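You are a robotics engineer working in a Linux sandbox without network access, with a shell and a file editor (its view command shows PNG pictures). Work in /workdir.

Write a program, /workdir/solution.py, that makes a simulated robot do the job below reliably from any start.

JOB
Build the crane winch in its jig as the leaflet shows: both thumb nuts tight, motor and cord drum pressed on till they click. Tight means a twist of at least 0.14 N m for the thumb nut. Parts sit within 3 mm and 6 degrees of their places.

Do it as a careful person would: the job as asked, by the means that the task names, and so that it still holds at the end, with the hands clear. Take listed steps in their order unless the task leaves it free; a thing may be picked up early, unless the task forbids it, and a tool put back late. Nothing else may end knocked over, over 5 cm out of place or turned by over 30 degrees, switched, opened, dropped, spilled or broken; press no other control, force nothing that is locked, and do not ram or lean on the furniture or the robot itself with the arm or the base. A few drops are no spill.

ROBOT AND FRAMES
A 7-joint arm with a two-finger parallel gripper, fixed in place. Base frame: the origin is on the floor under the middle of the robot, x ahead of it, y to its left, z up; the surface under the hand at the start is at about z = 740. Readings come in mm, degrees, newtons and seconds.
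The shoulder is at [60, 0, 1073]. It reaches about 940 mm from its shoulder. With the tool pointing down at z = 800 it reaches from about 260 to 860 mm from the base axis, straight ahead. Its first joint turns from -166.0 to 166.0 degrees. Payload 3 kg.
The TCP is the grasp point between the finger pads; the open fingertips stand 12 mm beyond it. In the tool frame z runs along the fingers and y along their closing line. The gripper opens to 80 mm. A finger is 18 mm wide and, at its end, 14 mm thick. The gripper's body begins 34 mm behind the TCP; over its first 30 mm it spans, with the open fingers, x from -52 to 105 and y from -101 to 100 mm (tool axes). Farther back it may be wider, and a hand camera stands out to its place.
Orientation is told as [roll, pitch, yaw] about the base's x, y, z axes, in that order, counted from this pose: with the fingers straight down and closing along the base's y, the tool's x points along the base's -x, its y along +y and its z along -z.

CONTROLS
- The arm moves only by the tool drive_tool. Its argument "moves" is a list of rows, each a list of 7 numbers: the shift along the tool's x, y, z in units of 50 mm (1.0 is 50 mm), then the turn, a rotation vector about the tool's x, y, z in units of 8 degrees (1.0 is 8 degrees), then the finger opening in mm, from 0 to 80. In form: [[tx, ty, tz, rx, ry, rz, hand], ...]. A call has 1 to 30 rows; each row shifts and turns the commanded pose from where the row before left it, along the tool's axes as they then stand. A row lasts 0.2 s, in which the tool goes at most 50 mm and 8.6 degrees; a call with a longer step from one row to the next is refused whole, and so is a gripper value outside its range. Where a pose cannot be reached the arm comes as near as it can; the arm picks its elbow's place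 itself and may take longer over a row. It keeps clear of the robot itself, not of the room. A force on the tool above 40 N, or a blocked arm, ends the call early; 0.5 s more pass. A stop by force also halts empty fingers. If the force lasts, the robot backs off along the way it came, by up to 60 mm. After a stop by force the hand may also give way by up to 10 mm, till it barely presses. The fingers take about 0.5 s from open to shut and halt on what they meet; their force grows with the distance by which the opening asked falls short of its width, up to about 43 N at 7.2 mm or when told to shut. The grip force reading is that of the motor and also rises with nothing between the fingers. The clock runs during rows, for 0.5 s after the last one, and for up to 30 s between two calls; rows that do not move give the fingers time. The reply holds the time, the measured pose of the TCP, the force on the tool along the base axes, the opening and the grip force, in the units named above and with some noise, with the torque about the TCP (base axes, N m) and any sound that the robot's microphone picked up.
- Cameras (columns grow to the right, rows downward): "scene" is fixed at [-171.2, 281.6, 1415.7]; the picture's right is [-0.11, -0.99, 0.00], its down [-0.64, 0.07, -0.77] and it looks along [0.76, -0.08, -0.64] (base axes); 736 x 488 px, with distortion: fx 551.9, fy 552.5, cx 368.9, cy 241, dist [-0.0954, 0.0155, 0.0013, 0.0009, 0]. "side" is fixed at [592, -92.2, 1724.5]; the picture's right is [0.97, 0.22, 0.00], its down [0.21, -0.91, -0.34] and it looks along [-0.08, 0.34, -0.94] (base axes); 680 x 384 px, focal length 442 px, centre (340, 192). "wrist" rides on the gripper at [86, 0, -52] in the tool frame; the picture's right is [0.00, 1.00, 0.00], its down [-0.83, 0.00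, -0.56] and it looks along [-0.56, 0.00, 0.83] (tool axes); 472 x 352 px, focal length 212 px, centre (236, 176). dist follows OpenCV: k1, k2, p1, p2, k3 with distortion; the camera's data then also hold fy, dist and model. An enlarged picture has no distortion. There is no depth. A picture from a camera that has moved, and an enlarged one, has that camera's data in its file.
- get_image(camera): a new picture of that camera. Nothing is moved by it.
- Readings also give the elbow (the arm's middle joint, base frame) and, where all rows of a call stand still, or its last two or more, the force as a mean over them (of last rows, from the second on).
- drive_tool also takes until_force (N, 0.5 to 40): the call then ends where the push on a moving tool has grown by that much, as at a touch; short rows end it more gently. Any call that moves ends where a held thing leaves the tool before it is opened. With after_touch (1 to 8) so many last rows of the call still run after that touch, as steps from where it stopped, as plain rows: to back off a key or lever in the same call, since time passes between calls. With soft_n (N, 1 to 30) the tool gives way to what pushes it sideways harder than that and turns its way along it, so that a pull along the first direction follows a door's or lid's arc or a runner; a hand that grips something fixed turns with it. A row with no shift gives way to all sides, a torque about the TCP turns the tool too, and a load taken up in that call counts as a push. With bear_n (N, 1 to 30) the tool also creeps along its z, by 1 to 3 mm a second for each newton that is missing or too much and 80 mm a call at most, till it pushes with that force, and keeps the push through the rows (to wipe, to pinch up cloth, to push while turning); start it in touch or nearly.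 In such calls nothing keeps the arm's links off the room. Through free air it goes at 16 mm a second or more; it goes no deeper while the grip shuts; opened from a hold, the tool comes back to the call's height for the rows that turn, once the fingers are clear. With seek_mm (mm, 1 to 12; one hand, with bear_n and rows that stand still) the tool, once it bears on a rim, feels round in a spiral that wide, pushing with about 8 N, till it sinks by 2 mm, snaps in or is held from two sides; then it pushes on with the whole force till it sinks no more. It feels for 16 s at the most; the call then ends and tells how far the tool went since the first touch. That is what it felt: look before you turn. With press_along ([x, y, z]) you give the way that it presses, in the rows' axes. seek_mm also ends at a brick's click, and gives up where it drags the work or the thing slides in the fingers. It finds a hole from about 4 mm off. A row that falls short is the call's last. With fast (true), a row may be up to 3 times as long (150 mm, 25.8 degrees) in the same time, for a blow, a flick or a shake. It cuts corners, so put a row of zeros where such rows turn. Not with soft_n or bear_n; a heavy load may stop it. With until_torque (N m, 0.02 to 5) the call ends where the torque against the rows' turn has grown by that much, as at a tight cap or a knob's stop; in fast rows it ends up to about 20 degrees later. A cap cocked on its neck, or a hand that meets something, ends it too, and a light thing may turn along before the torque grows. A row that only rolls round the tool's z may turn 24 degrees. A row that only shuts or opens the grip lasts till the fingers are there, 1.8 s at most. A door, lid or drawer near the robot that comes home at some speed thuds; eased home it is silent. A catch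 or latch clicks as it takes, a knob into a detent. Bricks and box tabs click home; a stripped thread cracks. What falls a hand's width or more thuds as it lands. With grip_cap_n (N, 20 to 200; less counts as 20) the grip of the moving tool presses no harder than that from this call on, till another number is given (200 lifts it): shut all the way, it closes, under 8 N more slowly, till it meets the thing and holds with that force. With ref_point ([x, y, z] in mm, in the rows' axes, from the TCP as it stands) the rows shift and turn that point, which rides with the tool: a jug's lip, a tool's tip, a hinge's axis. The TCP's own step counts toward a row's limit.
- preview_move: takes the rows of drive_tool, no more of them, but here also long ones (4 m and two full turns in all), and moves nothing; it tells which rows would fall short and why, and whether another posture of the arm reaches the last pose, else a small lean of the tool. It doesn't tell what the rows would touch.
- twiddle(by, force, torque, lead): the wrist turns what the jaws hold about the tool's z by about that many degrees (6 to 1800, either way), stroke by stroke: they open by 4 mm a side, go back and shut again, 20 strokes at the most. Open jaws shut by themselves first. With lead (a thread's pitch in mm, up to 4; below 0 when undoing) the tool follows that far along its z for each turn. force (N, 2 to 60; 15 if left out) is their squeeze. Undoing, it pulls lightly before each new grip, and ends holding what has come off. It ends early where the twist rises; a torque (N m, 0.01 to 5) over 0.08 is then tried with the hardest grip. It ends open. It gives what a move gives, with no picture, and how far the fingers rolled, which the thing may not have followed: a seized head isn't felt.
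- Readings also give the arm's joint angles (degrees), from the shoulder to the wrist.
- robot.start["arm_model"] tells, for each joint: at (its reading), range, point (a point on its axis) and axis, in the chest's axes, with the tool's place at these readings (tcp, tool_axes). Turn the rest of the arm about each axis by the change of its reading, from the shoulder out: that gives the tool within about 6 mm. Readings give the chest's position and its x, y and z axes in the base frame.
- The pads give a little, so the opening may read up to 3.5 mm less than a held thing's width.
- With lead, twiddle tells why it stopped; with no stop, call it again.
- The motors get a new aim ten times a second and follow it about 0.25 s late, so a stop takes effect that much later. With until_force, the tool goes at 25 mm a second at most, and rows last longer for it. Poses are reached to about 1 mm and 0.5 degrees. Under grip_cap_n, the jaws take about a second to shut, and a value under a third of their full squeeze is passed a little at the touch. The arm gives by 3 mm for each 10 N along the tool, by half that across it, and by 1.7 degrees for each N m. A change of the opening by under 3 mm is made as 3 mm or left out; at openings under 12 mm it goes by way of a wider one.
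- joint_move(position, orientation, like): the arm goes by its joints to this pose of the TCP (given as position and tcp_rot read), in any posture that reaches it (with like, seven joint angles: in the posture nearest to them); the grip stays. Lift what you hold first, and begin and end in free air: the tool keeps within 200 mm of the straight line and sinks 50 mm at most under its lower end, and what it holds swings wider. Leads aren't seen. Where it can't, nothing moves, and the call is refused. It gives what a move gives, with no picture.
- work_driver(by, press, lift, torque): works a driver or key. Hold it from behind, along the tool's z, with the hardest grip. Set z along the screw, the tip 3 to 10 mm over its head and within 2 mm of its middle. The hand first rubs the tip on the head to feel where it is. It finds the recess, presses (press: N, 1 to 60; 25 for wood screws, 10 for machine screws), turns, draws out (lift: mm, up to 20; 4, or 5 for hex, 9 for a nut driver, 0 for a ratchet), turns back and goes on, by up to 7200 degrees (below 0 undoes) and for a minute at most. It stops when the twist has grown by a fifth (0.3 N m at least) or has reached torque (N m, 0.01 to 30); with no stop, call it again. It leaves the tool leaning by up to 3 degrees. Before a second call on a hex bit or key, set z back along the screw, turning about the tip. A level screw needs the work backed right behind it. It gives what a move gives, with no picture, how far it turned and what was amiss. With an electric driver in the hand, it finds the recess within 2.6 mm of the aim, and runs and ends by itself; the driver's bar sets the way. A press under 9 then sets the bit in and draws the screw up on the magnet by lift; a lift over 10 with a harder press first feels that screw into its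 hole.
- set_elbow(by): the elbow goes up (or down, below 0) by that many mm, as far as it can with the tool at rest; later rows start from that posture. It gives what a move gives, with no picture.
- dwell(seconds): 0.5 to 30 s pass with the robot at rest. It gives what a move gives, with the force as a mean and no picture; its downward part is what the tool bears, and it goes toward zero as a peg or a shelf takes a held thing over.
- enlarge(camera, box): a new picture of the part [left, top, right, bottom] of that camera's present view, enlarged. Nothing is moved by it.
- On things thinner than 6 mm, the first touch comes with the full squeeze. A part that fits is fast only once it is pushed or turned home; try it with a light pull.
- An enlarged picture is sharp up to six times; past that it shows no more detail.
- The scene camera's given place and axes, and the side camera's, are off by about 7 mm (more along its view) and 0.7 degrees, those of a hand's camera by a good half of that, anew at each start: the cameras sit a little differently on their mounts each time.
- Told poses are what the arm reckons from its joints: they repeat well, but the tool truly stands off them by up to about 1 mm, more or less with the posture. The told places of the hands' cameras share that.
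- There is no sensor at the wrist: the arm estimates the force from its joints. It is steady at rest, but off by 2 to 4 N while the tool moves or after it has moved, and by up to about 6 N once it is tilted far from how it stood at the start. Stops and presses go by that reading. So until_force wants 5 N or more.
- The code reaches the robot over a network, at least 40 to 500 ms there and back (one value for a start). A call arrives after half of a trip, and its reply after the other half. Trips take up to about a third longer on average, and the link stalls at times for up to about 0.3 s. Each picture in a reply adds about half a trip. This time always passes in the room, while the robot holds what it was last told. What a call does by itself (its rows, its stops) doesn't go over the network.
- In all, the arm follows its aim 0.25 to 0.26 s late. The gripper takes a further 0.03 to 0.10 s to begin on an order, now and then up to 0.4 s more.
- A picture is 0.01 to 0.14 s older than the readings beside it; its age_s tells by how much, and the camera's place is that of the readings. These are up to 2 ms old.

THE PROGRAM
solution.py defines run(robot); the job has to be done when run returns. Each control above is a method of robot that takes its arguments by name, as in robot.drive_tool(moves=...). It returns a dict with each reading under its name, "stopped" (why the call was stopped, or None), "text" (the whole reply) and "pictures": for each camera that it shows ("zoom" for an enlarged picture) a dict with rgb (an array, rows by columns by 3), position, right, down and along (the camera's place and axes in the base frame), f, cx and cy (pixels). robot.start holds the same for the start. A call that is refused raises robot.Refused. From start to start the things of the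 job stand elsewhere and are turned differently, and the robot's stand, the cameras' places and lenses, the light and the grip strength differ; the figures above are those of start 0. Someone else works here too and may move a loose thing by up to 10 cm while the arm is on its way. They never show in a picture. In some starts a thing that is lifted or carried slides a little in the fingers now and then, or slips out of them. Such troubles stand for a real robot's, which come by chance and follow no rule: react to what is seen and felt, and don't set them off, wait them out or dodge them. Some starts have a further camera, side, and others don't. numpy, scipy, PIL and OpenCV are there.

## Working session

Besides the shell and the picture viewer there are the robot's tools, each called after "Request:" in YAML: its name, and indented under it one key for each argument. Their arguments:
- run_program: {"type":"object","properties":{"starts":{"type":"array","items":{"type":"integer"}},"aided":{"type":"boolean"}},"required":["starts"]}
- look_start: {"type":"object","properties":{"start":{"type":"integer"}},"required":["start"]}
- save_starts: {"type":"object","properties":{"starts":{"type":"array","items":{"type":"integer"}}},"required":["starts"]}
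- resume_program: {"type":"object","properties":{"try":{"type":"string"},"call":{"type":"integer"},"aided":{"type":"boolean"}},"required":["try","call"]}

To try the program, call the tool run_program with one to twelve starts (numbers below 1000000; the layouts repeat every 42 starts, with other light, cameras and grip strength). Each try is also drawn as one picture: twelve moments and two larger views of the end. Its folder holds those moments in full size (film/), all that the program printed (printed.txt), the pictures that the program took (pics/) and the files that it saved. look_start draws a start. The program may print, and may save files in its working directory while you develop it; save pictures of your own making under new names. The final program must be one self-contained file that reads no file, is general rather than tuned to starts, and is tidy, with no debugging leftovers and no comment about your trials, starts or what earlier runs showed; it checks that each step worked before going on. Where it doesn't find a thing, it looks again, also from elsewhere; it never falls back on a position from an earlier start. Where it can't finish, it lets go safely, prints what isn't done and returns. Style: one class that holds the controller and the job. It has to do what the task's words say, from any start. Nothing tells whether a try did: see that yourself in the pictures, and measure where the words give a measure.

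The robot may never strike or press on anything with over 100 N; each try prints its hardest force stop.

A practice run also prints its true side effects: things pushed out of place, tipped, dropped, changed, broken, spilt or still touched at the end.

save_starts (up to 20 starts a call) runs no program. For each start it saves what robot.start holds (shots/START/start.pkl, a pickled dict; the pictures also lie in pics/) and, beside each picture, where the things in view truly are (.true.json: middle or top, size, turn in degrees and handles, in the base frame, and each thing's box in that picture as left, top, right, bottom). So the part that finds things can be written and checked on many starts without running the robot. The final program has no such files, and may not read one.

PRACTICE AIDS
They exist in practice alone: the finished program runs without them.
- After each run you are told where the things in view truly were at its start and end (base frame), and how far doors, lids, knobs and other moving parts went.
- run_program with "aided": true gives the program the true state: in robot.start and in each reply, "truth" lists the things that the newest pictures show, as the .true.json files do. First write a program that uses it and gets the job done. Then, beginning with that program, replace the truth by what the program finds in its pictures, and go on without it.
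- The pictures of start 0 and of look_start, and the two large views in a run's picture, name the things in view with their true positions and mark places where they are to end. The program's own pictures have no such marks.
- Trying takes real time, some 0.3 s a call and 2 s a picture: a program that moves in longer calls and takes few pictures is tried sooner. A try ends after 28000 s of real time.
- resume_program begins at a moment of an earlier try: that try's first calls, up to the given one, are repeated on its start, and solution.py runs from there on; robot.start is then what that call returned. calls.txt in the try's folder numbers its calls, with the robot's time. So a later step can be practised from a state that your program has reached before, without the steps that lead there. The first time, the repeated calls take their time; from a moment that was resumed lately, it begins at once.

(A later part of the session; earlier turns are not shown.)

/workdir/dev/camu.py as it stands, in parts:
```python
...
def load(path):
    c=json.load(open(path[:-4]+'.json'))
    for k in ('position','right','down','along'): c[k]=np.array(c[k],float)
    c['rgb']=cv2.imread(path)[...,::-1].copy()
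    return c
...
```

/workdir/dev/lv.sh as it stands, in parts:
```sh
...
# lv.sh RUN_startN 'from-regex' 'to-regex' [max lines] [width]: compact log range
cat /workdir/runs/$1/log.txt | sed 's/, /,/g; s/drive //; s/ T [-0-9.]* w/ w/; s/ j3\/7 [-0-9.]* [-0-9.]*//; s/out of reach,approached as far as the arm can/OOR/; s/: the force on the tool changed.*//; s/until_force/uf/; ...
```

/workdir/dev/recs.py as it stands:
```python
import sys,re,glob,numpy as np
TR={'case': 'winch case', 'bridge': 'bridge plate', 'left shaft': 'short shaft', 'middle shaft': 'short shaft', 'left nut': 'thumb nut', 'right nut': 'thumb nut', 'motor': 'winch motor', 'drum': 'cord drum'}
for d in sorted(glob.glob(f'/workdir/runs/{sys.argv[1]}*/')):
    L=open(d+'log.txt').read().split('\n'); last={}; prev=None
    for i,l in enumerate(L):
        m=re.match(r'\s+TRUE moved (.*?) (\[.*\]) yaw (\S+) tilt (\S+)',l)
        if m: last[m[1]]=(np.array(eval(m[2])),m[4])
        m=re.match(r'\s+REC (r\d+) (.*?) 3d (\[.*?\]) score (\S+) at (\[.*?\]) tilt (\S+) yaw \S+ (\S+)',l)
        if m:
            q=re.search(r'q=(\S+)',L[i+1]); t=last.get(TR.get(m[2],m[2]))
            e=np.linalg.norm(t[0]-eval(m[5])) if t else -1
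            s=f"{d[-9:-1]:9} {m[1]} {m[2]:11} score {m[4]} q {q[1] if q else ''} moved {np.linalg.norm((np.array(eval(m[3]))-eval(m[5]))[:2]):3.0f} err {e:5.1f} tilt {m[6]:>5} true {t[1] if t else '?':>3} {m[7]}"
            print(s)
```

Request:
run_program:
  starts: [1,2,5,7,8,10,12,13]
  aided: true

```text
start 1: the program ran to its end; ended at 915 s after 383 calls; force stops 1, the hardest at 48 N; side effects: none; picture: runs/032_start1/film.png
truly, at the start (base frame, mm): winch case middle [623.0, 72.0, 763.0], turned 4.0 degrees; long shaft middle [516.0, -389.0, 775.0], turned 82.0 degrees; red gear middle [456.0, -456.0, 756.0], turned 82.0 degrees; green gear middle [446.0, -520.0, 756.0], turned 82.0 degrees; white gear middle [465.0, -392.0, 756.0], turned 82.0 degrees; bridge plate middle [445.0, 153.0, 746.0], turned -105.0 degrees; spacer middle [290.0, 12.0, 744.0], turned 18.0 degrees; thumb nut middle [519.0, -46.0, 747.0], turned -49.0 degrees; thumb nut middle [310.0, -136.0, 747.0], turned -34.0 degrees; winch motor middle [492.0, -530.0, 766.0], turned -98.0 degrees; cord drum middle [330.0, -399.0, 752.0], turned -61.0 degrees; gear stand middle [475.0, -459.0, 749.0], turned -98.0 degrees; leaflet middle [719.0, -289.0, 873.0], turned -93.0 degrees
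truly, at the end (base frame, mm): winch case middle [551.0, -19.0, 763.0], turned -34.0 degrees; long shaft middle [457.0, -302.0, 742.0], turned 121.0 degrees; short shaft middle [559.0, -24.0, 760.0], turned 159.0 degrees; short shaft middle [539.0, -10.0, 760.0], turned -112.0 degrees; red gear middle [455.0, -456.0, 756.0], turned 82.0 degrees; green gear middle [445.0, -521.0, 756.0], turned 82.0 degrees; white gear middle [464.0, -392.0, 756.0], turned 82.0 degrees; bridge plate middle [445.0, 153.0, 746.0], turned -105.0 degrees; spacer middle [290.0, 12.0, 744.0], turned 18.0 degrees; thumb nut middle [519.0, -47.0, 747.0], turned -53.0 degrees; thumb nut middle [310.0, -136.0, 747.0], turned -34.0 degrees; winch motor middle [491.0, -531.0, 766.0], turned -98.0 degrees; cord drum middle [330.0, -399.0, 752.0], turned -61.0 degrees; centre column middle [517.0, 350.0, 801.0], turned -90.0 degrees; leaflet middle [719.0, -289.0, 873.0], turned -93.0 degrees; collar middle [432.0, 355.0, 744.0], turned 90.0 degrees
Trying again: LAB dropped the long shaft at row 8 of 14.
Trying again: the long shaft lies where it cannot be gripped well.
Trying again: the long shaft lies where it cannot be gripped well.
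Trying again: the long shaft lies where it cannot be gripped well.
Trying again: the long shaft lies where it cannot be gripped well.
Trying again: the long shaft lies where it cannot be gripped well.
Trying again: the long shaft lies where it cannot be gripped well.
Trying again: the fingers met something beside the long shaft.
Trying again: the long shaft is not seen in its place.
Trying again: the long shaft has to be gripped anew.
Stopped: no way was found to mount the long shaft. Not done: long shaft, red gear, green gear, white gear, bridge, left nut, right nut, motor, spacer, drum.

start 2: the program ran to its end; ended at 914 s after 424 calls; force stops 0; side effects: none; picture: runs/032_start2/film.png
truly, at the start (base frame, mm): winch case middle [522.0, 489.0, 763.0], turned -148.0 degrees; long shaft middle [818.0, 184.0, 775.0], turned 122.0 degrees; red gear middle [815.0, 94.0, 756.0], turned 122.0 degrees; green gear middle [850.0, 39.0, 756.0], turned 122.0 degrees; white gear middle [781.0, 149.0, 756.0], turned 122.0 degrees; bridge plate middle [332.0, 398.0, 746.0], turned -89.0 degrees; spacer middle [613.0, 397.0, 744.0], turned -62.0 degrees; thumb nut middle [687.0, 353.0, 747.0], turned -75.0 degrees; thumb nut middle [735.0, 305.0, 747.0], turned 123.0 degrees; winch motor middle [891.0, 61.0, 766.0], turned -58.0 degrees; cord drum middle [562.0, 18.0, 752.0], turned 18.0 degrees
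truly, at the end (base frame, mm): winch case middle [596.0, 277.0, 773.0], turned -45.0 degrees; short shaft middle [585.0, 288.0, 770.0], turned 150.0 degrees; red gear middle [621.0, 253.0, 772.0], turned 135.0 degrees; green gear middle [602.0, 271.0, 772.0], turned -15.0 degrees; white gear middle [585.0, 288.0, 772.0], turned -64.0 degrees; bridge plate middle [599.0, 274.0, 789.0], turned -45.0 degrees; spacer middle [621.0, 253.0, 790.0], turned -106.0 degrees; thumb nut middle [647.0, 226.0, 798.0], turned -90.0 degrees; thumb nut middle [552.0, 321.0, 798.0], turned 180.0 degrees; winch motor middle [571.0, 303.0, 797.0], turned -46.0 degrees; cord drum middle [621.0, 253.0, 807.0], turned 39.0 degrees; leaflet middle [856.0, 421.0, 873.0], turned -43.0 degrees; gear stand middle [832.0, 105.0, 749.0], turned -58.0 degrees
Trying again: LAB dropped the long shaft at row 4 of 12.
Trying again: the long shaft lies where it cannot be gripped well.
Trying again: LAB dropped the green gear at row 14 of 19.
Trying again: LAB dropped the motor at row 20 of 22.
Trying again: LAB dropped the drum at row 12 of 16.
The winch is built.

start 5: the program ran to its end; ended at 1405 s after 554 calls; force stops 0; side effects: none; picture: runs/032_start5/film.png
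truly, at the start (base frame, mm): winch case middle [434.0, 438.0, 763.0], turned 113.0 degrees; long shaft middle [721.0, 144.0, 775.0], turned 115.0 degrees; short shaft middle [741.0, 103.0, 763.0], turned 115.0 degrees; short shaft middle [760.0, 62.0, 763.0], turned 115.0 degrees; red gear middle [708.0, 55.0, 756.0], turned 115.0 degrees; green gear middle [736.0, -4.0, 756.0], turned 115.0 degrees; white gear middle [680.0, 113.0, 756.0], turned 115.0 degrees; bridge plate middle [354.0, 254.0, 746.0], turned -165.0 degrees; spacer middle [473.0, 171.0, 744.0], turned 44.0 degrees; thumb nut middle [453.0, 55.0, 747.0], turned -98.0 degrees; thumb nut middle [684.0, 319.0, 747.0], turned -137.0 degrees; winch motor middle [780.0, 13.0, 766.0], turned -65.0 degrees; cord drum middle [428.0, 132.0, 752.0], turned -159.0 degrees; leaflet middle [707.0, 484.0, 873.0], turned -42.0 degrees; centre column middle [189.0, 613.0, 801.0], turned -45.0 degrees; collar middle [125.0, 556.0, 744.0], turned 135.0 degrees
truly, at the end (base frame, mm): winch case middle [560.0, 241.0, 773.0], turned -45.0 degrees; long shaft middle [722.0, 144.0, 775.0], turned 115.0 degrees; short shaft middle [741.0, 103.0, 763.0], turned 115.0 degrees; short shaft middle [545.0, 288.0, 755.0], turned -135.0 degrees; red gear middle [708.0, 55.0, 756.0], turned 115.0 degrees; green gear middle [736.0, -4.0, 756.0], turned 115.0 degrees; white gear middle [681.0, 113.0, 756.0], turned 115.0 degrees; bridge plate middle [354.0, 254.0, 746.0], turned -165.0 degrees; spacer middle [473.0, 171.0, 744.0], turned 44.0 degrees; thumb nut middle [453.0, 55.0, 747.0], turned -98.0 degrees; thumb nut middle [684.0, 319.0, 747.0], turned -137.0 degrees; winch motor middle [780.0, 13.0, 766.0], turned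 -65.0 degrees; cord drum middle [428.0, 132.0, 752.0], turned -159.0 degrees; leaflet middle [707.0, 484.0, 873.0], turned -42.0 degrees; gear stand middle [726.0, 63.0, 749.0], turned -65.0 degrees
Trying again: LAB dropped the case at row 11 of 23.
Trying again: the case does not go in.
Trying again: LAB dropped the left shaft at row 16 of 18.
Trying again: the left shaft lies where it cannot be gripped well.
Trying again: the left shaft lies where it cannot be gripped well.
Trying again: the left shaft lies where it cannot be gripped well.
Trying again: the left shaft lies where it cannot be gripped well.
Trying again: the left shaft lies where it cannot be gripped well.
Trying again: the left shaft lies where it cannot be gripped well.
Trying again: the left shaft lies where it cannot be gripped well.
Trying again: the left shaft lies where it cannot be gripped well.
Trying again: the left shaft lies where it cannot be gripped well.
Stopped: no way was found to mount the left shaft. Not done: left shaft, middle shaft, long shaft, red gear, green gear, white gear, bridge, left nut, right nut, motor, spacer, drum.

start 7: the program ran to its end; ended at 939 s after 356 calls; force stops 0; side effects: none; picture: runs/032_start7/film.png
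truly, at the start (base frame, mm): winch case middle [85.0, 537.0, 763.0], turned -27.0 degrees; long shaft middle [493.0, 589.0, 775.0], turned -168.0 degrees; short shaft middle [537.0, 598.0, 763.0], turned -168.0 degrees; short shaft middle [581.0, 608.0, 763.0], turned -168.0 degrees; red gear middle [577.0, 556.0, 756.0], turned -168.0 degrees; green gear middle [641.0, 569.0, 756.0], turned -168.0 degrees; white gear middle [514.0, 542.0, 756.0], turned -168.0 degrees; bridge plate middle [91.0, 356.0, 746.0], turned 17.0 degrees; spacer middle [261.0, 286.0, 744.0], turned 25.0 degrees; thumb nut middle [397.0, 415.0, 747.0], turned -114.0 degrees; thumb nut middle [387.0, 294.0, 747.0], turned -129.0 degrees; winch motor middle [634.0, 616.0, 766.0], turned 12.0 degrees; cord drum middle [303.0, 378.0, 752.0], turned -99.0 degrees; centre column middle [-200.0, 517.0, 801.0], turned 0.0 degrees; top knob middle [-215.0, 362.0, 755.0], turned 0.0 degrees; collar middle [-205.0, 432.0, 744.0], turned 180.0 degrees
truly, at the end (base frame, mm): winch case middle [325.0, 517.0, 773.0], turned 0.0 degrees; long shaft middle [493.0, 589.0, 775.0], turned -168.0 degrees; short shaft middle [344.0, 507.0, 755.0], turned 146.0 degrees; short shaft middle [310.0, 518.0, 770.0], turned -150.0 degrees; red gear middle [577.0, 556.0, 756.0], turned -168.0 degrees; green gear middle [641.0, 570.0, 756.0], turned -168.0 degrees; white gear middle [513.0, 542.0, 756.0], turned -168.0 degrees; bridge plate middle [91.0, 356.0, 746.0], turned 17.0 degrees; spacer middle [261.0, 286.0, 744.0], turned 25.0 degrees; thumb nut middle [397.0, 415.0, 747.0], turned -114.0 degrees; thumb nut middle [387.0, 294.0, 747.0], turned -129.0 degrees; winch motor middle [634.0, 616.0,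 766.0], turned 12.0 degrees; cord drum middle [303.0, 378.0, 752.0], turned -99.0 degrees; leaflet middle [220.0, 780.0, 873.0], turned -2.0 degrees; centre column middle [-200.0, 517.0, 801.0], turned 0.0 degrees
Trying again: LAB dropped the middle shaft at row 9 of 15.
Trying again: the middle shaft lies where it cannot be gripped well.
Trying again: the middle shaft lies where it cannot be gripped well.
Trying again: the middle shaft lies where it cannot be gripped well.
Trying again: the middle shaft lies where it cannot be gripped well.
Trying again: the middle shaft lies where it cannot be gripped well.
Trying again: the middle shaft lies where it cannot be gripped well.
Trying again: the middle shaft lies where it cannot be gripped well.
Trying again: the middle shaft lies where it cannot be gripped well.
Trying again: the middle shaft lies where it cannot be gripped well.
Stopped: no way was found to mount the middle shaft. Not done: middle shaft, long shaft, red gear, green gear, white gear, bridge, left nut, right nut, motor, spacer, drum.

start 8: the program ran to its end; ended at 876 s after 503 calls; force stops 0; side effects: none; picture: runs/032_start8/film.png
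truly, at the start (base frame, mm): winch case middle [464.0, 400.0, 763.0], turned -132.0 degrees; long shaft middle [815.0, 172.0, 775.0], turned 118.0 degrees; short shaft middle [836.0, 132.0, 763.0], turned 118.0 degrees; short shaft middle [857.0, 93.0, 763.0], turned 118.0 degrees; red gear middle [806.0, 82.0, 756.0], turned 118.0 degrees; green gear middle [837.0, 25.0, 756.0], turned 118.0 degrees; white gear middle [775.0, 139.0, 756.0], turned 118.0 degrees; bridge plate middle [316.0, 291.0, 746.0], turned -156.0 degrees; spacer middle [380.0, 221.0, 744.0], turned 80.0 degrees; thumb nut middle [592.0, 351.0, 747.0], turned -10.0 degrees; thumb nut middle [549.0, 18.0, 747.0], turned -71.0 degrees; winch motor middle [880.0, 44.0, 766.0], turned -62.0 degrees; cord drum middle [396.0, 83.0, 752.0], turned -40.0 degrees
truly, at the end (base frame, mm): winch case middle [596.0, 206.0, 773.0], turned -45.0 degrees; short shaft middle [586.0, 217.0, 770.0], turned 148.0 degrees; red gear middle [621.0, 182.0, 772.0], turned 120.0 degrees; green gear middle [603.0, 200.0, 772.0], turned 105.0 degrees; white gear middle [586.0, 217.0, 772.0], turned 34.0 degrees; bridge plate middle [600.0, 202.0, 789.0], turned -45.0 degrees; spacer middle [621.0, 181.0, 790.0], turned 40.0 degrees; thumb nut middle [552.0, 250.0, 798.0], turned 0.0 degrees; thumb nut middle [647.0, 156.0, 798.0], turned -105.0 degrees; winch motor middle [571.0, 231.0, 796.0], turned -45.0 degrees; cord drum middle [621.0, 181.0, 807.0], turned -25.0 degrees; gear stand middle [823.0, 92.0, 749.0], turned -62.0 degrees; leaflet middle [790.0, 424.0, 873.0], turned -43.0 degrees
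Trying again: LAB dropped the long shaft at row 3 of 11.
Trying again: the long shaft has to be gripped anew.
Trying again: the long shaft is not seen in its place.
Trying again: LAB dropped the white gear at row 6 of 14.
Trying again: LAB dropped the bridge at row 13 of 20.
Trying again: the bridge has to be gripped anew.
Trying again: LAB dropped the spacer at row 3 of 16.
The winch is built.

start 10: the program ran to its end; ended at 1219 s after 526 calls; force stops 0; side effects: none; picture: runs/032_start10/film.png
truly, at the start (base frame, mm): winch case middle [450.0, 498.0, 763.0], turned 180.0 degrees; long shaft middle [747.0, 74.0, 775.0], turned 148.0 degrees; red gear middle [783.0, -8.0, 756.0], turned 148.0 degrees; green gear middle [838.0, -43.0, 756.0], turned 148.0 degrees; white gear middle [728.0, 26.0, 756.0], turned 148.0 degrees; bridge plate middle [333.0, 296.0, 746.0], turned -151.0 degrees; spacer middle [776.0, 241.0, 744.0], turned -52.0 degrees; thumb nut middle [742.0, 342.0, 747.0], turned 32.0 degrees; thumb nut middle [530.0, 129.0, 747.0], turned -124.0 degrees; winch motor middle [866.0, -5.0, 766.0], turned -32.0 degrees; cord drum middle [659.0, 105.0, 752.0], turned -24.0 degrees
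truly, at the end (base frame, mm): winch case middle [524.0, 77.0, 770.0], turned -84.0 degrees; long shaft middle [747.0, 74.0, 775.0], turned 148.0 degrees; short shaft middle [630.0, 268.0, 752.0], turned -34.0 degrees; red gear middle [783.0, -8.0, 756.0], turned 148.0 degrees; green gear middle [838.0, -43.0, 756.0], turned 148.0 degrees; white gear middle [728.0, 26.0, 756.0], turned 148.0 degrees; bridge plate middle [333.0, 296.0, 746.0], turned -151.0 degrees; spacer middle [776.0, 241.0, 744.0], turned -52.0 degrees; thumb nut middle [742.0, 342.0, 747.0], turned 32.0 degrees; thumb nut middle [552.0, 127.0, 748.0], turned -47.0 degrees; winch motor middle [866.0, -5.0, 766.0], turned -32.0 degrees; cord drum middle [659.0, 105.0, 752.0], turned -24.0 degrees; leaflet middle [826.0, 462.0, 873.0], turned -44.0 degrees; centre column middle [260.0, 613.0, 801.0], turned -45.0 degrees; collar middle [196.0, 556.0, 744.0], turned 135.0 degrees
Trying again: LAB dropped the left shaft at row 14 of 19.
Trying again: the left shaft lies where it cannot be gripped well.
Trying again: the left shaft lies where it cannot be gripped well.
Trying again: the left shaft lies where it cannot be gripped well.
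Trying again: the left shaft does not go in.
Trying again: the left shaft is not seen in its place.
Trying again: the left shaft lies where it cannot be gripped well.
Trying again: the left shaft lies where it cannot be gripped well.
Trying again: the left shaft lies where it cannot be gripped well.
Trying again: the left shaft lies where it cannot be gripped well.
Stopped: no way was found to mount the left shaft. Not done: left shaft, middle shaft, long shaft, red gear, green gear, white gear, bridge, left nut, right nut, motor, spacer, drum.

start 12: the program ran to its end; ended at 794 s after 309 calls; force stops 0; side effects: none; picture: runs/032_start12/film.png
truly, at the start (base frame, mm): winch case middle [23.0, 687.0, 763.0], turned 4.0 degrees; long shaft middle [343.0, 653.0, 775.0], turned 168.0 degrees; short shaft middle [387.0, 644.0, 763.0], turned 168.0 degrees; short shaft middle [431.0, 634.0, 763.0], turned 168.0 degrees; red gear middle [406.0, 589.0, 756.0], turned 168.0 degrees; green gear middle [470.0, 575.0, 756.0], turned 168.0 degrees; white gear middle [343.0, 602.0, 756.0], turned 168.0 degrees; bridge plate middle [-65.0, 425.0, 746.0], turned -94.0 degrees; spacer middle [217.0, 409.0, 744.0], turned 134.0 degrees; thumb nut middle [205.0, 708.0, 747.0], turned 122.0 degrees; thumb nut middle [261.0, 545.0, 747.0], turned 23.0 degrees; winch motor middle [483.0, 620.0, 766.0], turned -12.0 degrees; cord drum middle [343.0, 499.0, 752.0], turned 155.0 degrees; gear stand middle [410.0, 608.0, 749.0], turned -12.0 degrees
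truly, at the end (base frame, mm): winch case middle [150.0, 529.0, 774.0], turned 78.0 degrees; short shaft middle [123.0, 493.0, 752.0], turned -12.0 degrees; short shaft middle [147.0, 514.0, 770.0], turned 179.0 degrees; red gear middle [406.0, 589.0, 756.0], turned 168.0 degrees; green gear middle [470.0, 575.0, 756.0], turned 168.0 degrees; white gear middle [343.0, 603.0, 756.0], turned 168.0 degrees; bridge plate middle [-65.0, 425.0, 746.0], turned -94.0 degrees; spacer middle [217.0, 409.0, 744.0], turned 134.0 degrees; thumb nut middle [205.0, 708.0, 747.0], turned 122.0 degrees; thumb nut middle [261.0, 545.0, 747.0], turned 23.0 degrees; winch motor middle [483.0, 620.0, 766.0], turned -12.0 degrees; cord drum middle [343.0, 499.0, 752.0], turned 155.0 degrees; gear stand middle [410.0, 608.0, 749.0], turned -12.0 degrees; leaflet middle [95.0, 851.0, 873.0], turned -2.0 degrees
Trying again: LAB dropped the middle shaft at row 10 of 15.
Trying again: the middle shaft lies where it cannot be gripped well.
Trying again: the middle shaft lies where it cannot be gripped well.
Trying again: the middle shaft lies where it cannot be gripped well.
Trying again: the fingers met something beside the middle shaft.
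Trying again: the middle shaft slipped out of the fingers.
Trying again: the fingers met something beside the middle shaft.
Trying again: the fingers met something beside the middle shaft.
Trying again: the fingers met something beside the middle shaft.
Trying again: the fingers met something beside the middle shaft.
Stopped: no way was found to mount the middle shaft. Not done: middle shaft, long shaft, red gear, green gear, white gear, bridge, left nut, right nut, motor, spacer, drum.

start 13: the program ran to its end; ended at 1349 s after 526 calls; force stops 0; side effects: none; picture: runs/032_start13/film.png
truly, at the start (base frame, mm): winch case middle [508.0, 353.0, 763.0], turned 96.0 degrees; long shaft middle [776.0, 20.0, 775.0], turned 147.0 degrees; red gear middle [812.0, -63.0, 756.0], turned 147.0 degrees; green gear middle [866.0, -98.0, 756.0], turned 147.0 degrees; white gear middle [757.0, -27.0, 756.0], turned 147.0 degrees; bridge plate middle [314.0, 295.0, 746.0], turned -94.0 degrees; spacer middle [715.0, 56.0, 744.0], turned 140.0 degrees; thumb nut middle [569.0, -60.0, 747.0], turned 79.0 degrees; thumb nut middle [534.0, 50.0, 747.0], turned -86.0 degrees; winch motor middle [894.0, -60.0, 766.0], turned -33.0 degrees; cord drum middle [812.0, 149.0, 752.0], turned 151.0 degrees; gear stand middle [823.0, -46.0, 749.0], turned -33.0 degrees
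truly, at the end (base frame, mm): winch case middle [631.0, 171.0, 773.0], turned -45.0 degrees; long shaft middle [776.0, 20.0, 775.0], turned 147.0 degrees; short shaft middle [488.0, 270.0, 757.0], turned 35.0 degrees; red gear middle [812.0, -62.0, 756.0], turned 147.0 degrees; green gear middle [866.0, -98.0, 756.0], turned 147.0 degrees; white gear middle [757.0, -27.0, 756.0], turned 147.0 degrees; bridge plate middle [317.0, 302.0, 746.0], turned -84.0 degrees; spacer middle [715.0, 56.0, 744.0], turned 140.0 degrees; thumb nut middle [569.0, -60.0, 747.0], turned 79.0 degrees; thumb nut middle [534.0, 50.0, 747.0], turned -86.0 degrees; winch motor middle [894.0, -60.0, 766.0], turned -33.0 degrees; cord drum middle [812.0, 149.0, 752.0], turned 151.0 degrees; leaflet middle [836.0, 371.0, 873.0], turned -45.0 degrees; centre column middle [260.0, 542.0, 801.0], turned -45.0 degrees; collar middle [196.0, 486.0, 744.0], turned 135.0 degrees
Trying again: LAB dropped the left shaft at row 6 of 19.
Trying again: the left shaft has to be gripped anew.
Trying again: the left shaft was held up on its way.
Trying again: the left shaft lies where it cannot be gripped well.
Trying again: the fingers met something beside the left shaft.
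Trying again: the fingers met something beside the left shaft.
Trying again: the fingers met something beside the left shaft.
Trying again: the left shaft lies where it cannot be gripped well.
Trying again: the left shaft lies where it cannot be gripped well.
Trying again: the left shaft lies where it cannot be gripped well.
Stopped: no way was found to mount the left shaft. Not done: left shaft, middle shaft, long shaft, red gear, green gear, white gear, bridge, left nut, right nut, motor, spacer, drum.
```

```bash
cd /workdir; for s in 1 2 8 13; do echo "=== $s"; grep -E 'FOUND|GRIP|PRINT|TRUE moved (short|long|winch case)|>> put_down' runs/032_start$s/log.txt | sed 's/, /,/g; s/PRINT Trying again: /!! /; s/^ *//' | uniq | cut -c1-150 | head -34; done
```

```text
=== 1
TRUE moved winch case [-4.4,-0.1,32.6] yaw 0.1 tilt 0
TRUE moved short shaft [-19.4,-0.1,29.6] yaw -89.9 tilt 0
TRUE moved short shaft [4.6,-0.1,29.6] yaw -164.9 tilt 0
!! LAB dropped the long shaft at row 8 of 14.
TRUE moved long shaft [122.7,-59.8,1.6] yaw -148.9 tilt 90
FOUND long shaft at [-25.6,31.5,12.5] tilt 90.0 yaw 0
!! the long shaft lies where it cannot be gripped well.
FOUND long shaft at [-26.6,34.6,10.1] tilt 90.0 yaw -180
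!! the long shaft lies where it cannot be gripped well.
FOUND long shaft at [-17.5,35.2,8.6] tilt 83.0 yaw -179
!! the long shaft lies where it cannot be gripped well.
FOUND long shaft at [-26.0,31.5,12.4] tilt 90.0 yaw -0
!! the long shaft lies where it cannot be gripped well.
FOUND long shaft at [-26.5,35.4,9.5] tilt 84.7 yaw -177
!! the long shaft lies where it cannot be gripped well.
FOUND long shaft at [29.6,31.6,13.8] tilt 90.0 yaw -180
!! the long shaft lies where it cannot be gripped well.
>> put_down
TRUE moved winch case [13.6,-14.0,39.6] yaw 35.1 tilt 0
TRUE moved short shaft [20.6,-8.0,37.6] yaw -132.9 tilt 3
TRUE moved short shaft [0.7,-22.1,37.6] yaw -42.9 tilt 3
FOUND long shaft at [23.6,27.6,23.2] tilt 85.8 yaw -146
GRIP long shaft at [23.6,27.6,23.2] tilt 85.8 yaw -146 pitch -25 roll 0 wrist 79 in-hand tilt 60 hold [-11.9,0.0,31.5] (16,4) 6.7s
!! the fingers met something beside the long shaft.
FOUND long shaft at [17.5,25.6,25.9] tilt 90.0 yaw -145
GRIP long shaft at [17.5,25.6,25.9] tilt 90.0 yaw -145 pitch -26 roll 0 wrist -103 in-hand tilt 65 hold [12.0,-0.0,47.7] (16,4) 4.3s
TRUE moved winch case [4.7,-44.1,65.6] yaw 29.1 tilt 31
TRUE moved winch case [5.7,-45.0,59.6] yaw 31.1 tilt 26
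TRUE moved winch case [10.7,-51.0,34.6] yaw 33.1 tilt 10
!! the long shaft is not seen in its place.
TRUE moved short shaft [17.7,-46.0,33.6] yaw -135.9 tilt 13
TRUE moved short shaft [-2.3,-59.1,30.6] yaw -43.9 tilt 13
FOUND long shaft at [-39.3,-49.1,14.1] tilt 82.1 yaw 33
GRIP long shaft at [-39.3,-49.1,14.1] tilt 97.9 yaw 33 pitch 45 roll -0 wrist -95 in-hand tilt 52 hold [12.6,0.0,48.3] (16,4) 3.0s
=== 2
TRUE moved winch case [-5.0,-0.1,32.7] yaw 0.1 tilt 0
TRUE moved short shaft [-19.9,0.6,29.7] yaw -165.9 tilt 0
TRUE moved short shaft [4.2,0.7,29.7] yaw -179.9 tilt 0
!! LAB dropped the long shaft at row 4 of 12.
TRUE moved long shaft [156.8,36.3,1.7] yaw -35.9 tilt 90
FOUND long shaft at [156.6,35.3,1.3] tilt 90.0 yaw 54
!! the long shaft lies where it cannot be gripped well.
FOUND long shaft at [155.7,36.2,1.5] tilt 90.0 yaw 52
GRIP long shaft at [155.7,36.2,1.5] tilt 90.0 yaw 52 pitch -25 roll 0 wrist 54 in-hand tilt 65 hold [12.0,-0.0,47.7] (16,4) 0.5s
TRUE moved long shaft [30.3,1.4,41.7] yaw 1.1 tilt 0
!! LAB dropped the green gear at row 14 of 19.
FOUND green gear at [287.6,-36.4,9.1] tilt 7.0 yaw 58
GRIP green gear at [287.6,-36.4,9.1] tilt 7.0 yaw 58 pitch 0 roll 0 wrist 36 in-hand tilt 7 hold [-0.8,0.0,17.8] (49,37) 9.3s
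!! LAB dropped the motor at row 20 of 22.
FOUND motor at [-40.1,-0.1,57.4] tilt 0.2 yaw 0
!! LAB dropped the drum at row 12 of 16.
FOUND drum at [43.3,-155.6,11.6] tilt 0.0 yaw 131
GRIP drum at [43.3,-155.6,11.6] tilt 0.0 yaw 131 pitch -0 roll 0 wrist 110 in-hand tilt 0 hold [0.0,0.0,14.0] (46,30) 0.2s
GRIP drum at [43.1,-155.6,12.2] tilt 0.0 yaw 131 pitch -0 roll -0 wrist 110 in-hand tilt 0 hold [0.0,-0.0,14.0] (46,30) 0.3s
PRINT The winch is built.
=== 8
TRUE moved winch case [-5.0,-0.1,32.2] yaw 0.1 tilt 0
TRUE moved short shaft [-19.8,-0.8,29.2] yaw -164.9 tilt 0
TRUE moved short shaft [3.5,-0.0,29.2] yaw 150.1 tilt 0
!! LAB dropped the long shaft at row 3 of 11.
TRUE moved long shaft [104.5,71.5,1.2] yaw 125.1 tilt 90
FOUND long shaft at [104.7,72.5,2.3] tilt 90.0 yaw 36
GRIP long shaft at [104.7,72.5,2.3] tilt 90.0 yaw 36 pitch -12 roll 0 wrist -111 in-hand tilt 78 hold [-10.9,0.0,29.7] (16,4) 0.6s
!! the long shaft has to be gripped anew.
>> put_down
TRUE moved long shaft [203.8,-119.2,1.2] yaw 91.1 tilt 90
FOUND long shaft at [204.3,-119.1,1.2] tilt 87.2 yaw 0
GRIP long shaft at [204.3,-119.1,1.2] tilt 87.2 yaw 0 pitch 45 roll 0 wrist 86 in-hand tilt 42 hold [-11.9,-0.0,50.6] (16,4) 0.3s
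TRUE moved long shaft [31.8,2.8,23.2] yaw 162.1 tilt 92
!! the long shaft is not seen in its place.
FOUND long shaft at [32.7,3.8,23.0] tilt 86.7 yaw 73
GRIP long shaft at [32.7,3.8,23.0] tilt 93.3 yaw 73 pitch -25 roll 15 wrist 36 in-hand tilt 68 hold [11.7,-3.1,47.0] (9,4) 2.4s
TRUE moved long shaft [29.7,-0.7,41.2] yaw -61.9 tilt 0
!! LAB dropped the white gear at row 6 of 14.
FOUND white gear at [91.1,103.4,9.5] tilt 49.0 yaw 92
GRIP white gear at [91.1,103.4,9.5] tilt 49.0 yaw 92 pitch 15 roll 0 wrist 16 in-hand tilt 34 hold [-0.9,-0.0,19.1] (49,37) 1.9s
!! LAB dropped the bridge at row 13 of 20.
FOUND bridge at [-92.2,-40.4,19.5] tilt 0.0 yaw -37
GRIP bridge at [-92.2,-40.4,19.5] tilt 0.0 yaw -37 pitch -12 roll 0 wrist 70 in-hand tilt 12 hold [-40.6,-0.7,12.6] (37,25) 0.7s
GRIP bridge at [-92.8,-40.7,20.3] tilt 0.0 yaw -37 pitch -12 roll -0 wrist 70 in-hand tilt 12 hold [-40.6,-0.7,12.6] (37,25) 0.7s
!! the bridge has to be gripped anew.
>> put_down
FOUND bridge at [-230.4,-3.0,6.6] tilt 0.0 yaw -15
GRIP bridge at [-230.4,-3.0,6.6] tilt 0.0 yaw -15 pitch -0 roll 0 wrist -30 in-hand tilt 0 hold [-7.0,0.0,13.5] (50.2,34.2) 0.1s
GRIP bridge at [-230.1,-2.8,7.2] tilt 0.0 yaw -15 pitch -0 roll 0 wrist -30 in-hand tilt 0 hold [-7.0,0.0,13.5] (50.2,34.2) 0.1s
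!! LAB dropped the spacer at row 3 of 16.
FOUND spacer at [-166.6,-143.5,3.7] tilt 0.0 yaw -155
GRIP spacer at [-166.6,-143.5,3.7] tilt 0.0 yaw -155 pitch -0 roll 0 wrist -111 in-hand tilt 0 hold [-0.0,-0.0,13.5] (30,14) 0.7s
GRIP spacer at [-166.6,-143.2,3.5] tilt 0.0 yaw -155 pitch -0 roll 0 wrist -111 in-hand tilt 0 hold [-0.0,0.0,13.5] (30,14) 0.7s
PRINT The winch is built.
=== 13
TRUE moved winch case [-4.3,0.3,32.0] yaw -0.1 tilt 0
!! LAB dropped the left shaft at row 6 of 19.
TRUE moved short shaft [72.8,74.5,1.0] yaw 164.9 tilt 90
FOUND left shaft at [72.4,74.7,2.3] tilt 90.0 yaw -103
GRIP left shaft at [72.4,74.7,2.3] tilt 90.0 yaw -103 pitch -12 roll 0 wrist 27 in-hand tilt 78 hold [-10.9,0.0,28.7] (16,4) 0.7s
!! the left shaft has to be gripped anew.
>> put_down
TRUE moved short shaft [96.0,-118.6,1.0] yaw 86.9 tilt 90
FOUND left shaft at [96.0,-118.7,2.9] tilt 90.0 yaw -3
GRIP left shaft at [96.0,-118.7,2.9] tilt 90.0 yaw -3 pitch -25 roll 0 wrist -86 in-hand tilt 64 hold [-12.0,0.0,29.7] (16,4) 0.6s
!! the left shaft was held up on its way.
>> put_down
TRUE moved short shaft [-175.5,-30.6,16.0] yaw 79.9 tilt 180
FOUND left shaft at [-270.6,-189.7,2.3] tilt 90.0 yaw -133
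!! the left shaft lies where it cannot be gripped well.
FOUND left shaft at [-355.2,-81.6,3.1] tilt 90.0 yaw 142
GRIP left shaft at [-355.2,-81.6,3.1] tilt 90.0 yaw 142 pitch 15 roll 0 wrist 3 in-hand tilt 75 hold [-11.2,0.0,28.9] (9,4) 0.2s
!! the fingers met something beside the left shaft.
FOUND left shaft at [-355.4,-80.7,2.4] tilt 90.0 yaw -38
GRIP left shaft at [-355.4,-80.7,2.4] tilt 90.0 yaw -38 pitch 30 roll -0 wrist 3 in-hand tilt 60 hold [12.2,0.0,30.1] (9,4) 0.5s
!! the fingers met something beside the left shaft.
FOUND left shaft at [-347.7,-109.1,4.9] tilt 76.1 yaw 146
GRIP left shaft at [-347.7,-109.1,4.9] tilt 76.1 yaw 146 pitch 45 roll 0 wrist -1 in-hand tilt 31 hold [-10.8,0.0,34.8] (16,4) 1.1s
!! the fingers met something beside the left shaft.
FOUND left shaft at [-194.8,183.5,7.4] tilt 90.0 yaw 1
!! the left shaft lies where it cannot be gripped well.
FOUND left shaft at [-194.9,185.6,6.0] tilt 90.0 yaw -179
!! the left shaft lies where it cannot be gripped well.
FOUND left shaft at [-193.7,186.7,5.5] tilt 90.0 yaw -179
!! the left shaft lies where it cannot be gripped well.
PRINT Stopped: no way was found to mount the left shaft. Not done: left shaft,middle shaft,long shaft,red gear,green gear,white gear,bridge,left nut,r
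```

```bash
cd /workdir && for s in 5 7 10 12; do echo "=== $s"; grep -E 'FOUND|GRIP|PRINT|TRUE moved (short|long|winch case)|>> put_down' runs/032_start$s/log.txt | sed 's/, /,/g; s/PRINT Trying again: /!! /; s/^ *//; s/lies where it cannot be gripped well/NOGRIP/; s/TRUE moved/T/' | uniq | cut -c1-130 | grep -v NOGRIP| head -17; done
```

```text
=== 5
!! LAB dropped the case at row 11 of 23.
T winch case [-135.4,25.0,22.5] yaw 81.1 tilt 0
FOUND case at [-129.4,20.1,27.9] tilt 14.1 yaw 80
GRIP case at [-129.4,20.1,27.9] tilt 14.1 yaw 80 pitch 0 roll -1 wrist -42 in-hand tilt 14 hold [67.0,0.0,27.0] (23.2,11.2) 5.1s
T winch case [-5.3,7.0,42.5] yaw 0.1 tilt 15
T winch case [-4.6,6.3,39.5] yaw 0.1 tilt 17
T winch case [-5.3,4.1,37.5] yaw 0.1 tilt 11
T winch case [-6.0,3.4,40.5] yaw 0.1 tilt 15
T winch case [-7.4,3.4,40.5] yaw 4.1 tilt 1
T winch case [-9.5,1.3,40.5] yaw 4.1 tilt 2
!! the case does not go in.
>> put_down
T winch case [-288.1,-2.2,22.5] yaw 37.1 tilt 0
FOUND case at [-287.4,-1.8,22.0] tilt 0.0 yaw 37
GRIP case at [-287.4,-1.8,22.0] tilt 0.0 yaw 37 pitch -0 roll 0 wrist 108 in-hand tilt 0 hold [0.0,0.0,13.8] (72,56) 1.5s
GRIP case at [-288.2,-2.0,22.8] tilt 0.0 yaw 37 pitch -0 roll -0 wrist 108 in-hand tilt 0 hold [0.0,0.0,13.8] (72,56) 1.5s
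T winch case [-4.6,0.6,32.5] yaw 0.1 tilt 0
=== 7
T winch case [-4.9,-0.3,32.5] yaw -0.0 tilt 0
T short shaft [-19.9,-0.3,29.5] yaw -150.0 tilt 0
!! LAB dropped the middle shaft at row 9 of 15.
T short shaft [14.1,-10.3,14.5] yaw 146.0 tilt 90
FOUND middle shaft at [-164.3,162.4,6.3] tilt 90.0 yaw -2
FOUND middle shaft at [-180.6,163.4,4.8] tilt 90.0 yaw -1
FOUND middle shaft at [-180.6,166.3,5.1] tilt 90.0 yaw -2
FOUND middle shaft at [-161.7,166.5,5.7] tilt 90.0 yaw -2
FOUND middle shaft at [-183.7,169.0,4.3] tilt 80.9 yaw -3
FOUND middle shaft at [-180.8,170.3,5.2] tilt 90.0 yaw -2
FOUND middle shaft at [-180.8,170.8,5.4] tilt 90.0 yaw -2
FOUND middle shaft at [-180.3,170.9,5.3] tilt 90.0 yaw -2
FOUND middle shaft at [-179.7,170.9,5.2] tilt 90.0 yaw -2
PRINT Stopped: no way was found to mount the middle shaft. Not done: middle shaft,long shaft,red gear,green gear,white gear,bridge
=== 10
T winch case [-5.1,0.4,32.4] yaw -0.0 tilt 0
!! LAB dropped the left shaft at row 14 of 19.
T short shaft [-13.6,-22.3,14.4] yaw 85.0 tilt 90
FOUND left shaft at [-13.2,-22.2,15.1] tilt 90.0 yaw 174
>> put_down
T short shaft [-12.9,-18.7,14.4] yaw 92.0 tilt 90
FOUND left shaft at [-12.5,-18.6,15.4] tilt 90.0 yaw -179
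T short shaft [-20.0,-23.0,14.4] yaw 90.0 tilt 90
FOUND left shaft at [37.8,32.4,14.4] tilt 90.0 yaw 180
>> put_down
T winch case [7.6,-6.7,39.4] yaw 33.0 tilt 0
T short shaft [-34.8,-29.3,21.4] yaw 78.0 tilt 90
FOUND left shaft at [-50.0,-8.9,30.6] tilt 90.0 yaw -147
GRIP left shaft at [-50.0,-8.9,30.6] tilt 90.0 yaw -147 pitch -25 roll 0 wrist -97 in-hand tilt 65 hold [2.7,0.0,29.7] (16,4) 1.8s
T winch case [-1.6,-20.1,100.4] yaw 51.0 tilt 90
T winch case [-1.6,-20.1,93.4] yaw -62.0 tilt 90
!! the left shaft does not go in.
=== 12
T winch case [-5.9,0.1,32.8] yaw 0.1 tilt 0
T short shaft [-20.9,0.0,29.8] yaw 120.1 tilt 0
!! LAB dropped the middle shaft at row 10 of 15.
T short shaft [39.0,23.2,14.8] yaw -88.9 tilt 90
FOUND middle shaft at [37.0,33.0,11.8] tilt 90.0 yaw 2
FOUND middle shaft at [-37.0,33.0,11.9] tilt 90.0 yaw -1
FOUND middle shaft at [36.9,32.9,13.3] tilt 82.1 yaw -180
>> put_down
T winch case [8.1,-9.9,39.8] yaw 30.1 tilt 0
T short shaft [38.0,28.2,21.8] yaw -65.9 tilt 90
T short shaft [-4.9,-17.9,36.8] yaw 154.1 tilt 0
FOUND middle shaft at [39.1,29.3,21.1] tilt 90.0 yaw 22
GRIP middle shaft at [39.1,29.3,21.1] tilt 90.0 yaw 22 pitch -25 roll 15 wrist -74 in-hand tilt 64 hold [-8.9,2.4,19.7] (16,4) 1.7
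!! the fingers met something beside the middle shaft.
T short shaft [36.0,34.1,21.8] yaw 118.1 tilt 90
T short shaft [-6.9,-14.9,36.8] yaw 151.1 tilt 0
FOUND middle shaft at [36.8,35.2,23.0] tilt 90.0 yaw -154
```

```bash
cd /workdir && python dev/recs.py 032 | grep shaft | awk '{e=$(NF-5); if (e<5 || $6+$8/2>0.42) print}' | cut -c2-95 | awk '{k=$1 int($(NF-4)/5); c[k]++; if (c[k]<=2) print}' | head -70
```

```text
_start1  r110 long shaft  score 0.29 q 0.60 moved   1 err 175.8 tilt  89.7 true  90 9.3s
_start1  r117 long shaft  score 0.28 q 0.28 moved   4 err 174.2 tilt  91.4 true  90 9.7s
start10  r59 left shaft  score 0.19 q 0.62 moved  23 err   2.7 tilt  78.4 true  90 6.8s
start10  r65 left shaft  score 0.20 q 0.62 moved   0 err   1.0 tilt  91.7 true  90 6.1s
start12  r101 middle shaft score 0.26 q 0.62 moved   6 err  12.0 tilt  92.5 true  90 8.3s
start12  r116 middle shaft score 0.25 q 0.58 moved  10 err  76.3 tilt  87.9 true  90 7.7s
start13  r72 left shaft  score 0.21 q 0.47 moved  15 err  35.4 tilt  97.1 true  90 7.5s
start13  r78 left shaft  score 0.32 q 0.53 moved  30 err   2.3 tilt  88.7 true  90 7.2s
_start2  r107 long shaft  score 0.46 q 0.55 moved   4 err   1.1 tilt  89.8 true  90 4.5s
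_start2  r118 long shaft  score 0.45 q 0.54 moved   2 err   1.0 tilt  90.4 true  90 7.2s
_start5  r308 left shaft  score 0.34 q 0.56 moved   2 err   3.8 tilt  64.3 true  90 5.7s
_start5  r315 left shaft  score 0.35 q 0.48 moved   2 err   3.6 tilt  64.1 true  90 4.7s
_start7  r74 middle shaft score 0.30 q 0.00 moved  13 err   1.0 tilt  93.5 true  90 8.6s
_start7  r102 middle shaft score 0.24 q 0.38 moved  20 err  47.5 tilt  93.5 true  90 7.7s
_start8  r100 long shaft  score 0.42 q 0.46 moved   9 err   1.5 tilt  90.8 true  90 6.6s
_start8  r120 long shaft  score 0.51 q 0.56 moved  31 err   1.9 tilt  89.5 true  90 4.4s
```

```bash
cd /workdir && cat > dev/rv.py <<'E'
# rv.py RUN:N ... -> raw pictures (top) of recognise calls
import sys,pickle,cv2,numpy as np,glob
rows=[]
for a in sys.argv[1:]:
    run,n=a.split(':'); d=pickle.load(open(f'/workdir/runs/{run}/r{int(n):03d}.pkl','rb'))
    ims=[cv2.imdecode(p[3],1)[::-1,::-1,::-1] for p in d['pictures']]
    ov=cv2.imread(f'/workdir/runs/{run}/r{int(n):03d}.jpg')[:,:472]
    rows.append(np.hstack(([ov]+ims+[0*ov]*3)[:4]))
m=np.vstack(rows); cv2.imwrite('/workdir/dev/m1.png',cv2.resize(m,None,fx=.8,fy=.8,interpolation=cv2.INTER_AREA))
E
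python dev/rv.py 032_start1:110 032_start10:65 032_start7:74 032_start12:101 032_start5:308
```

```text
(no output)
```

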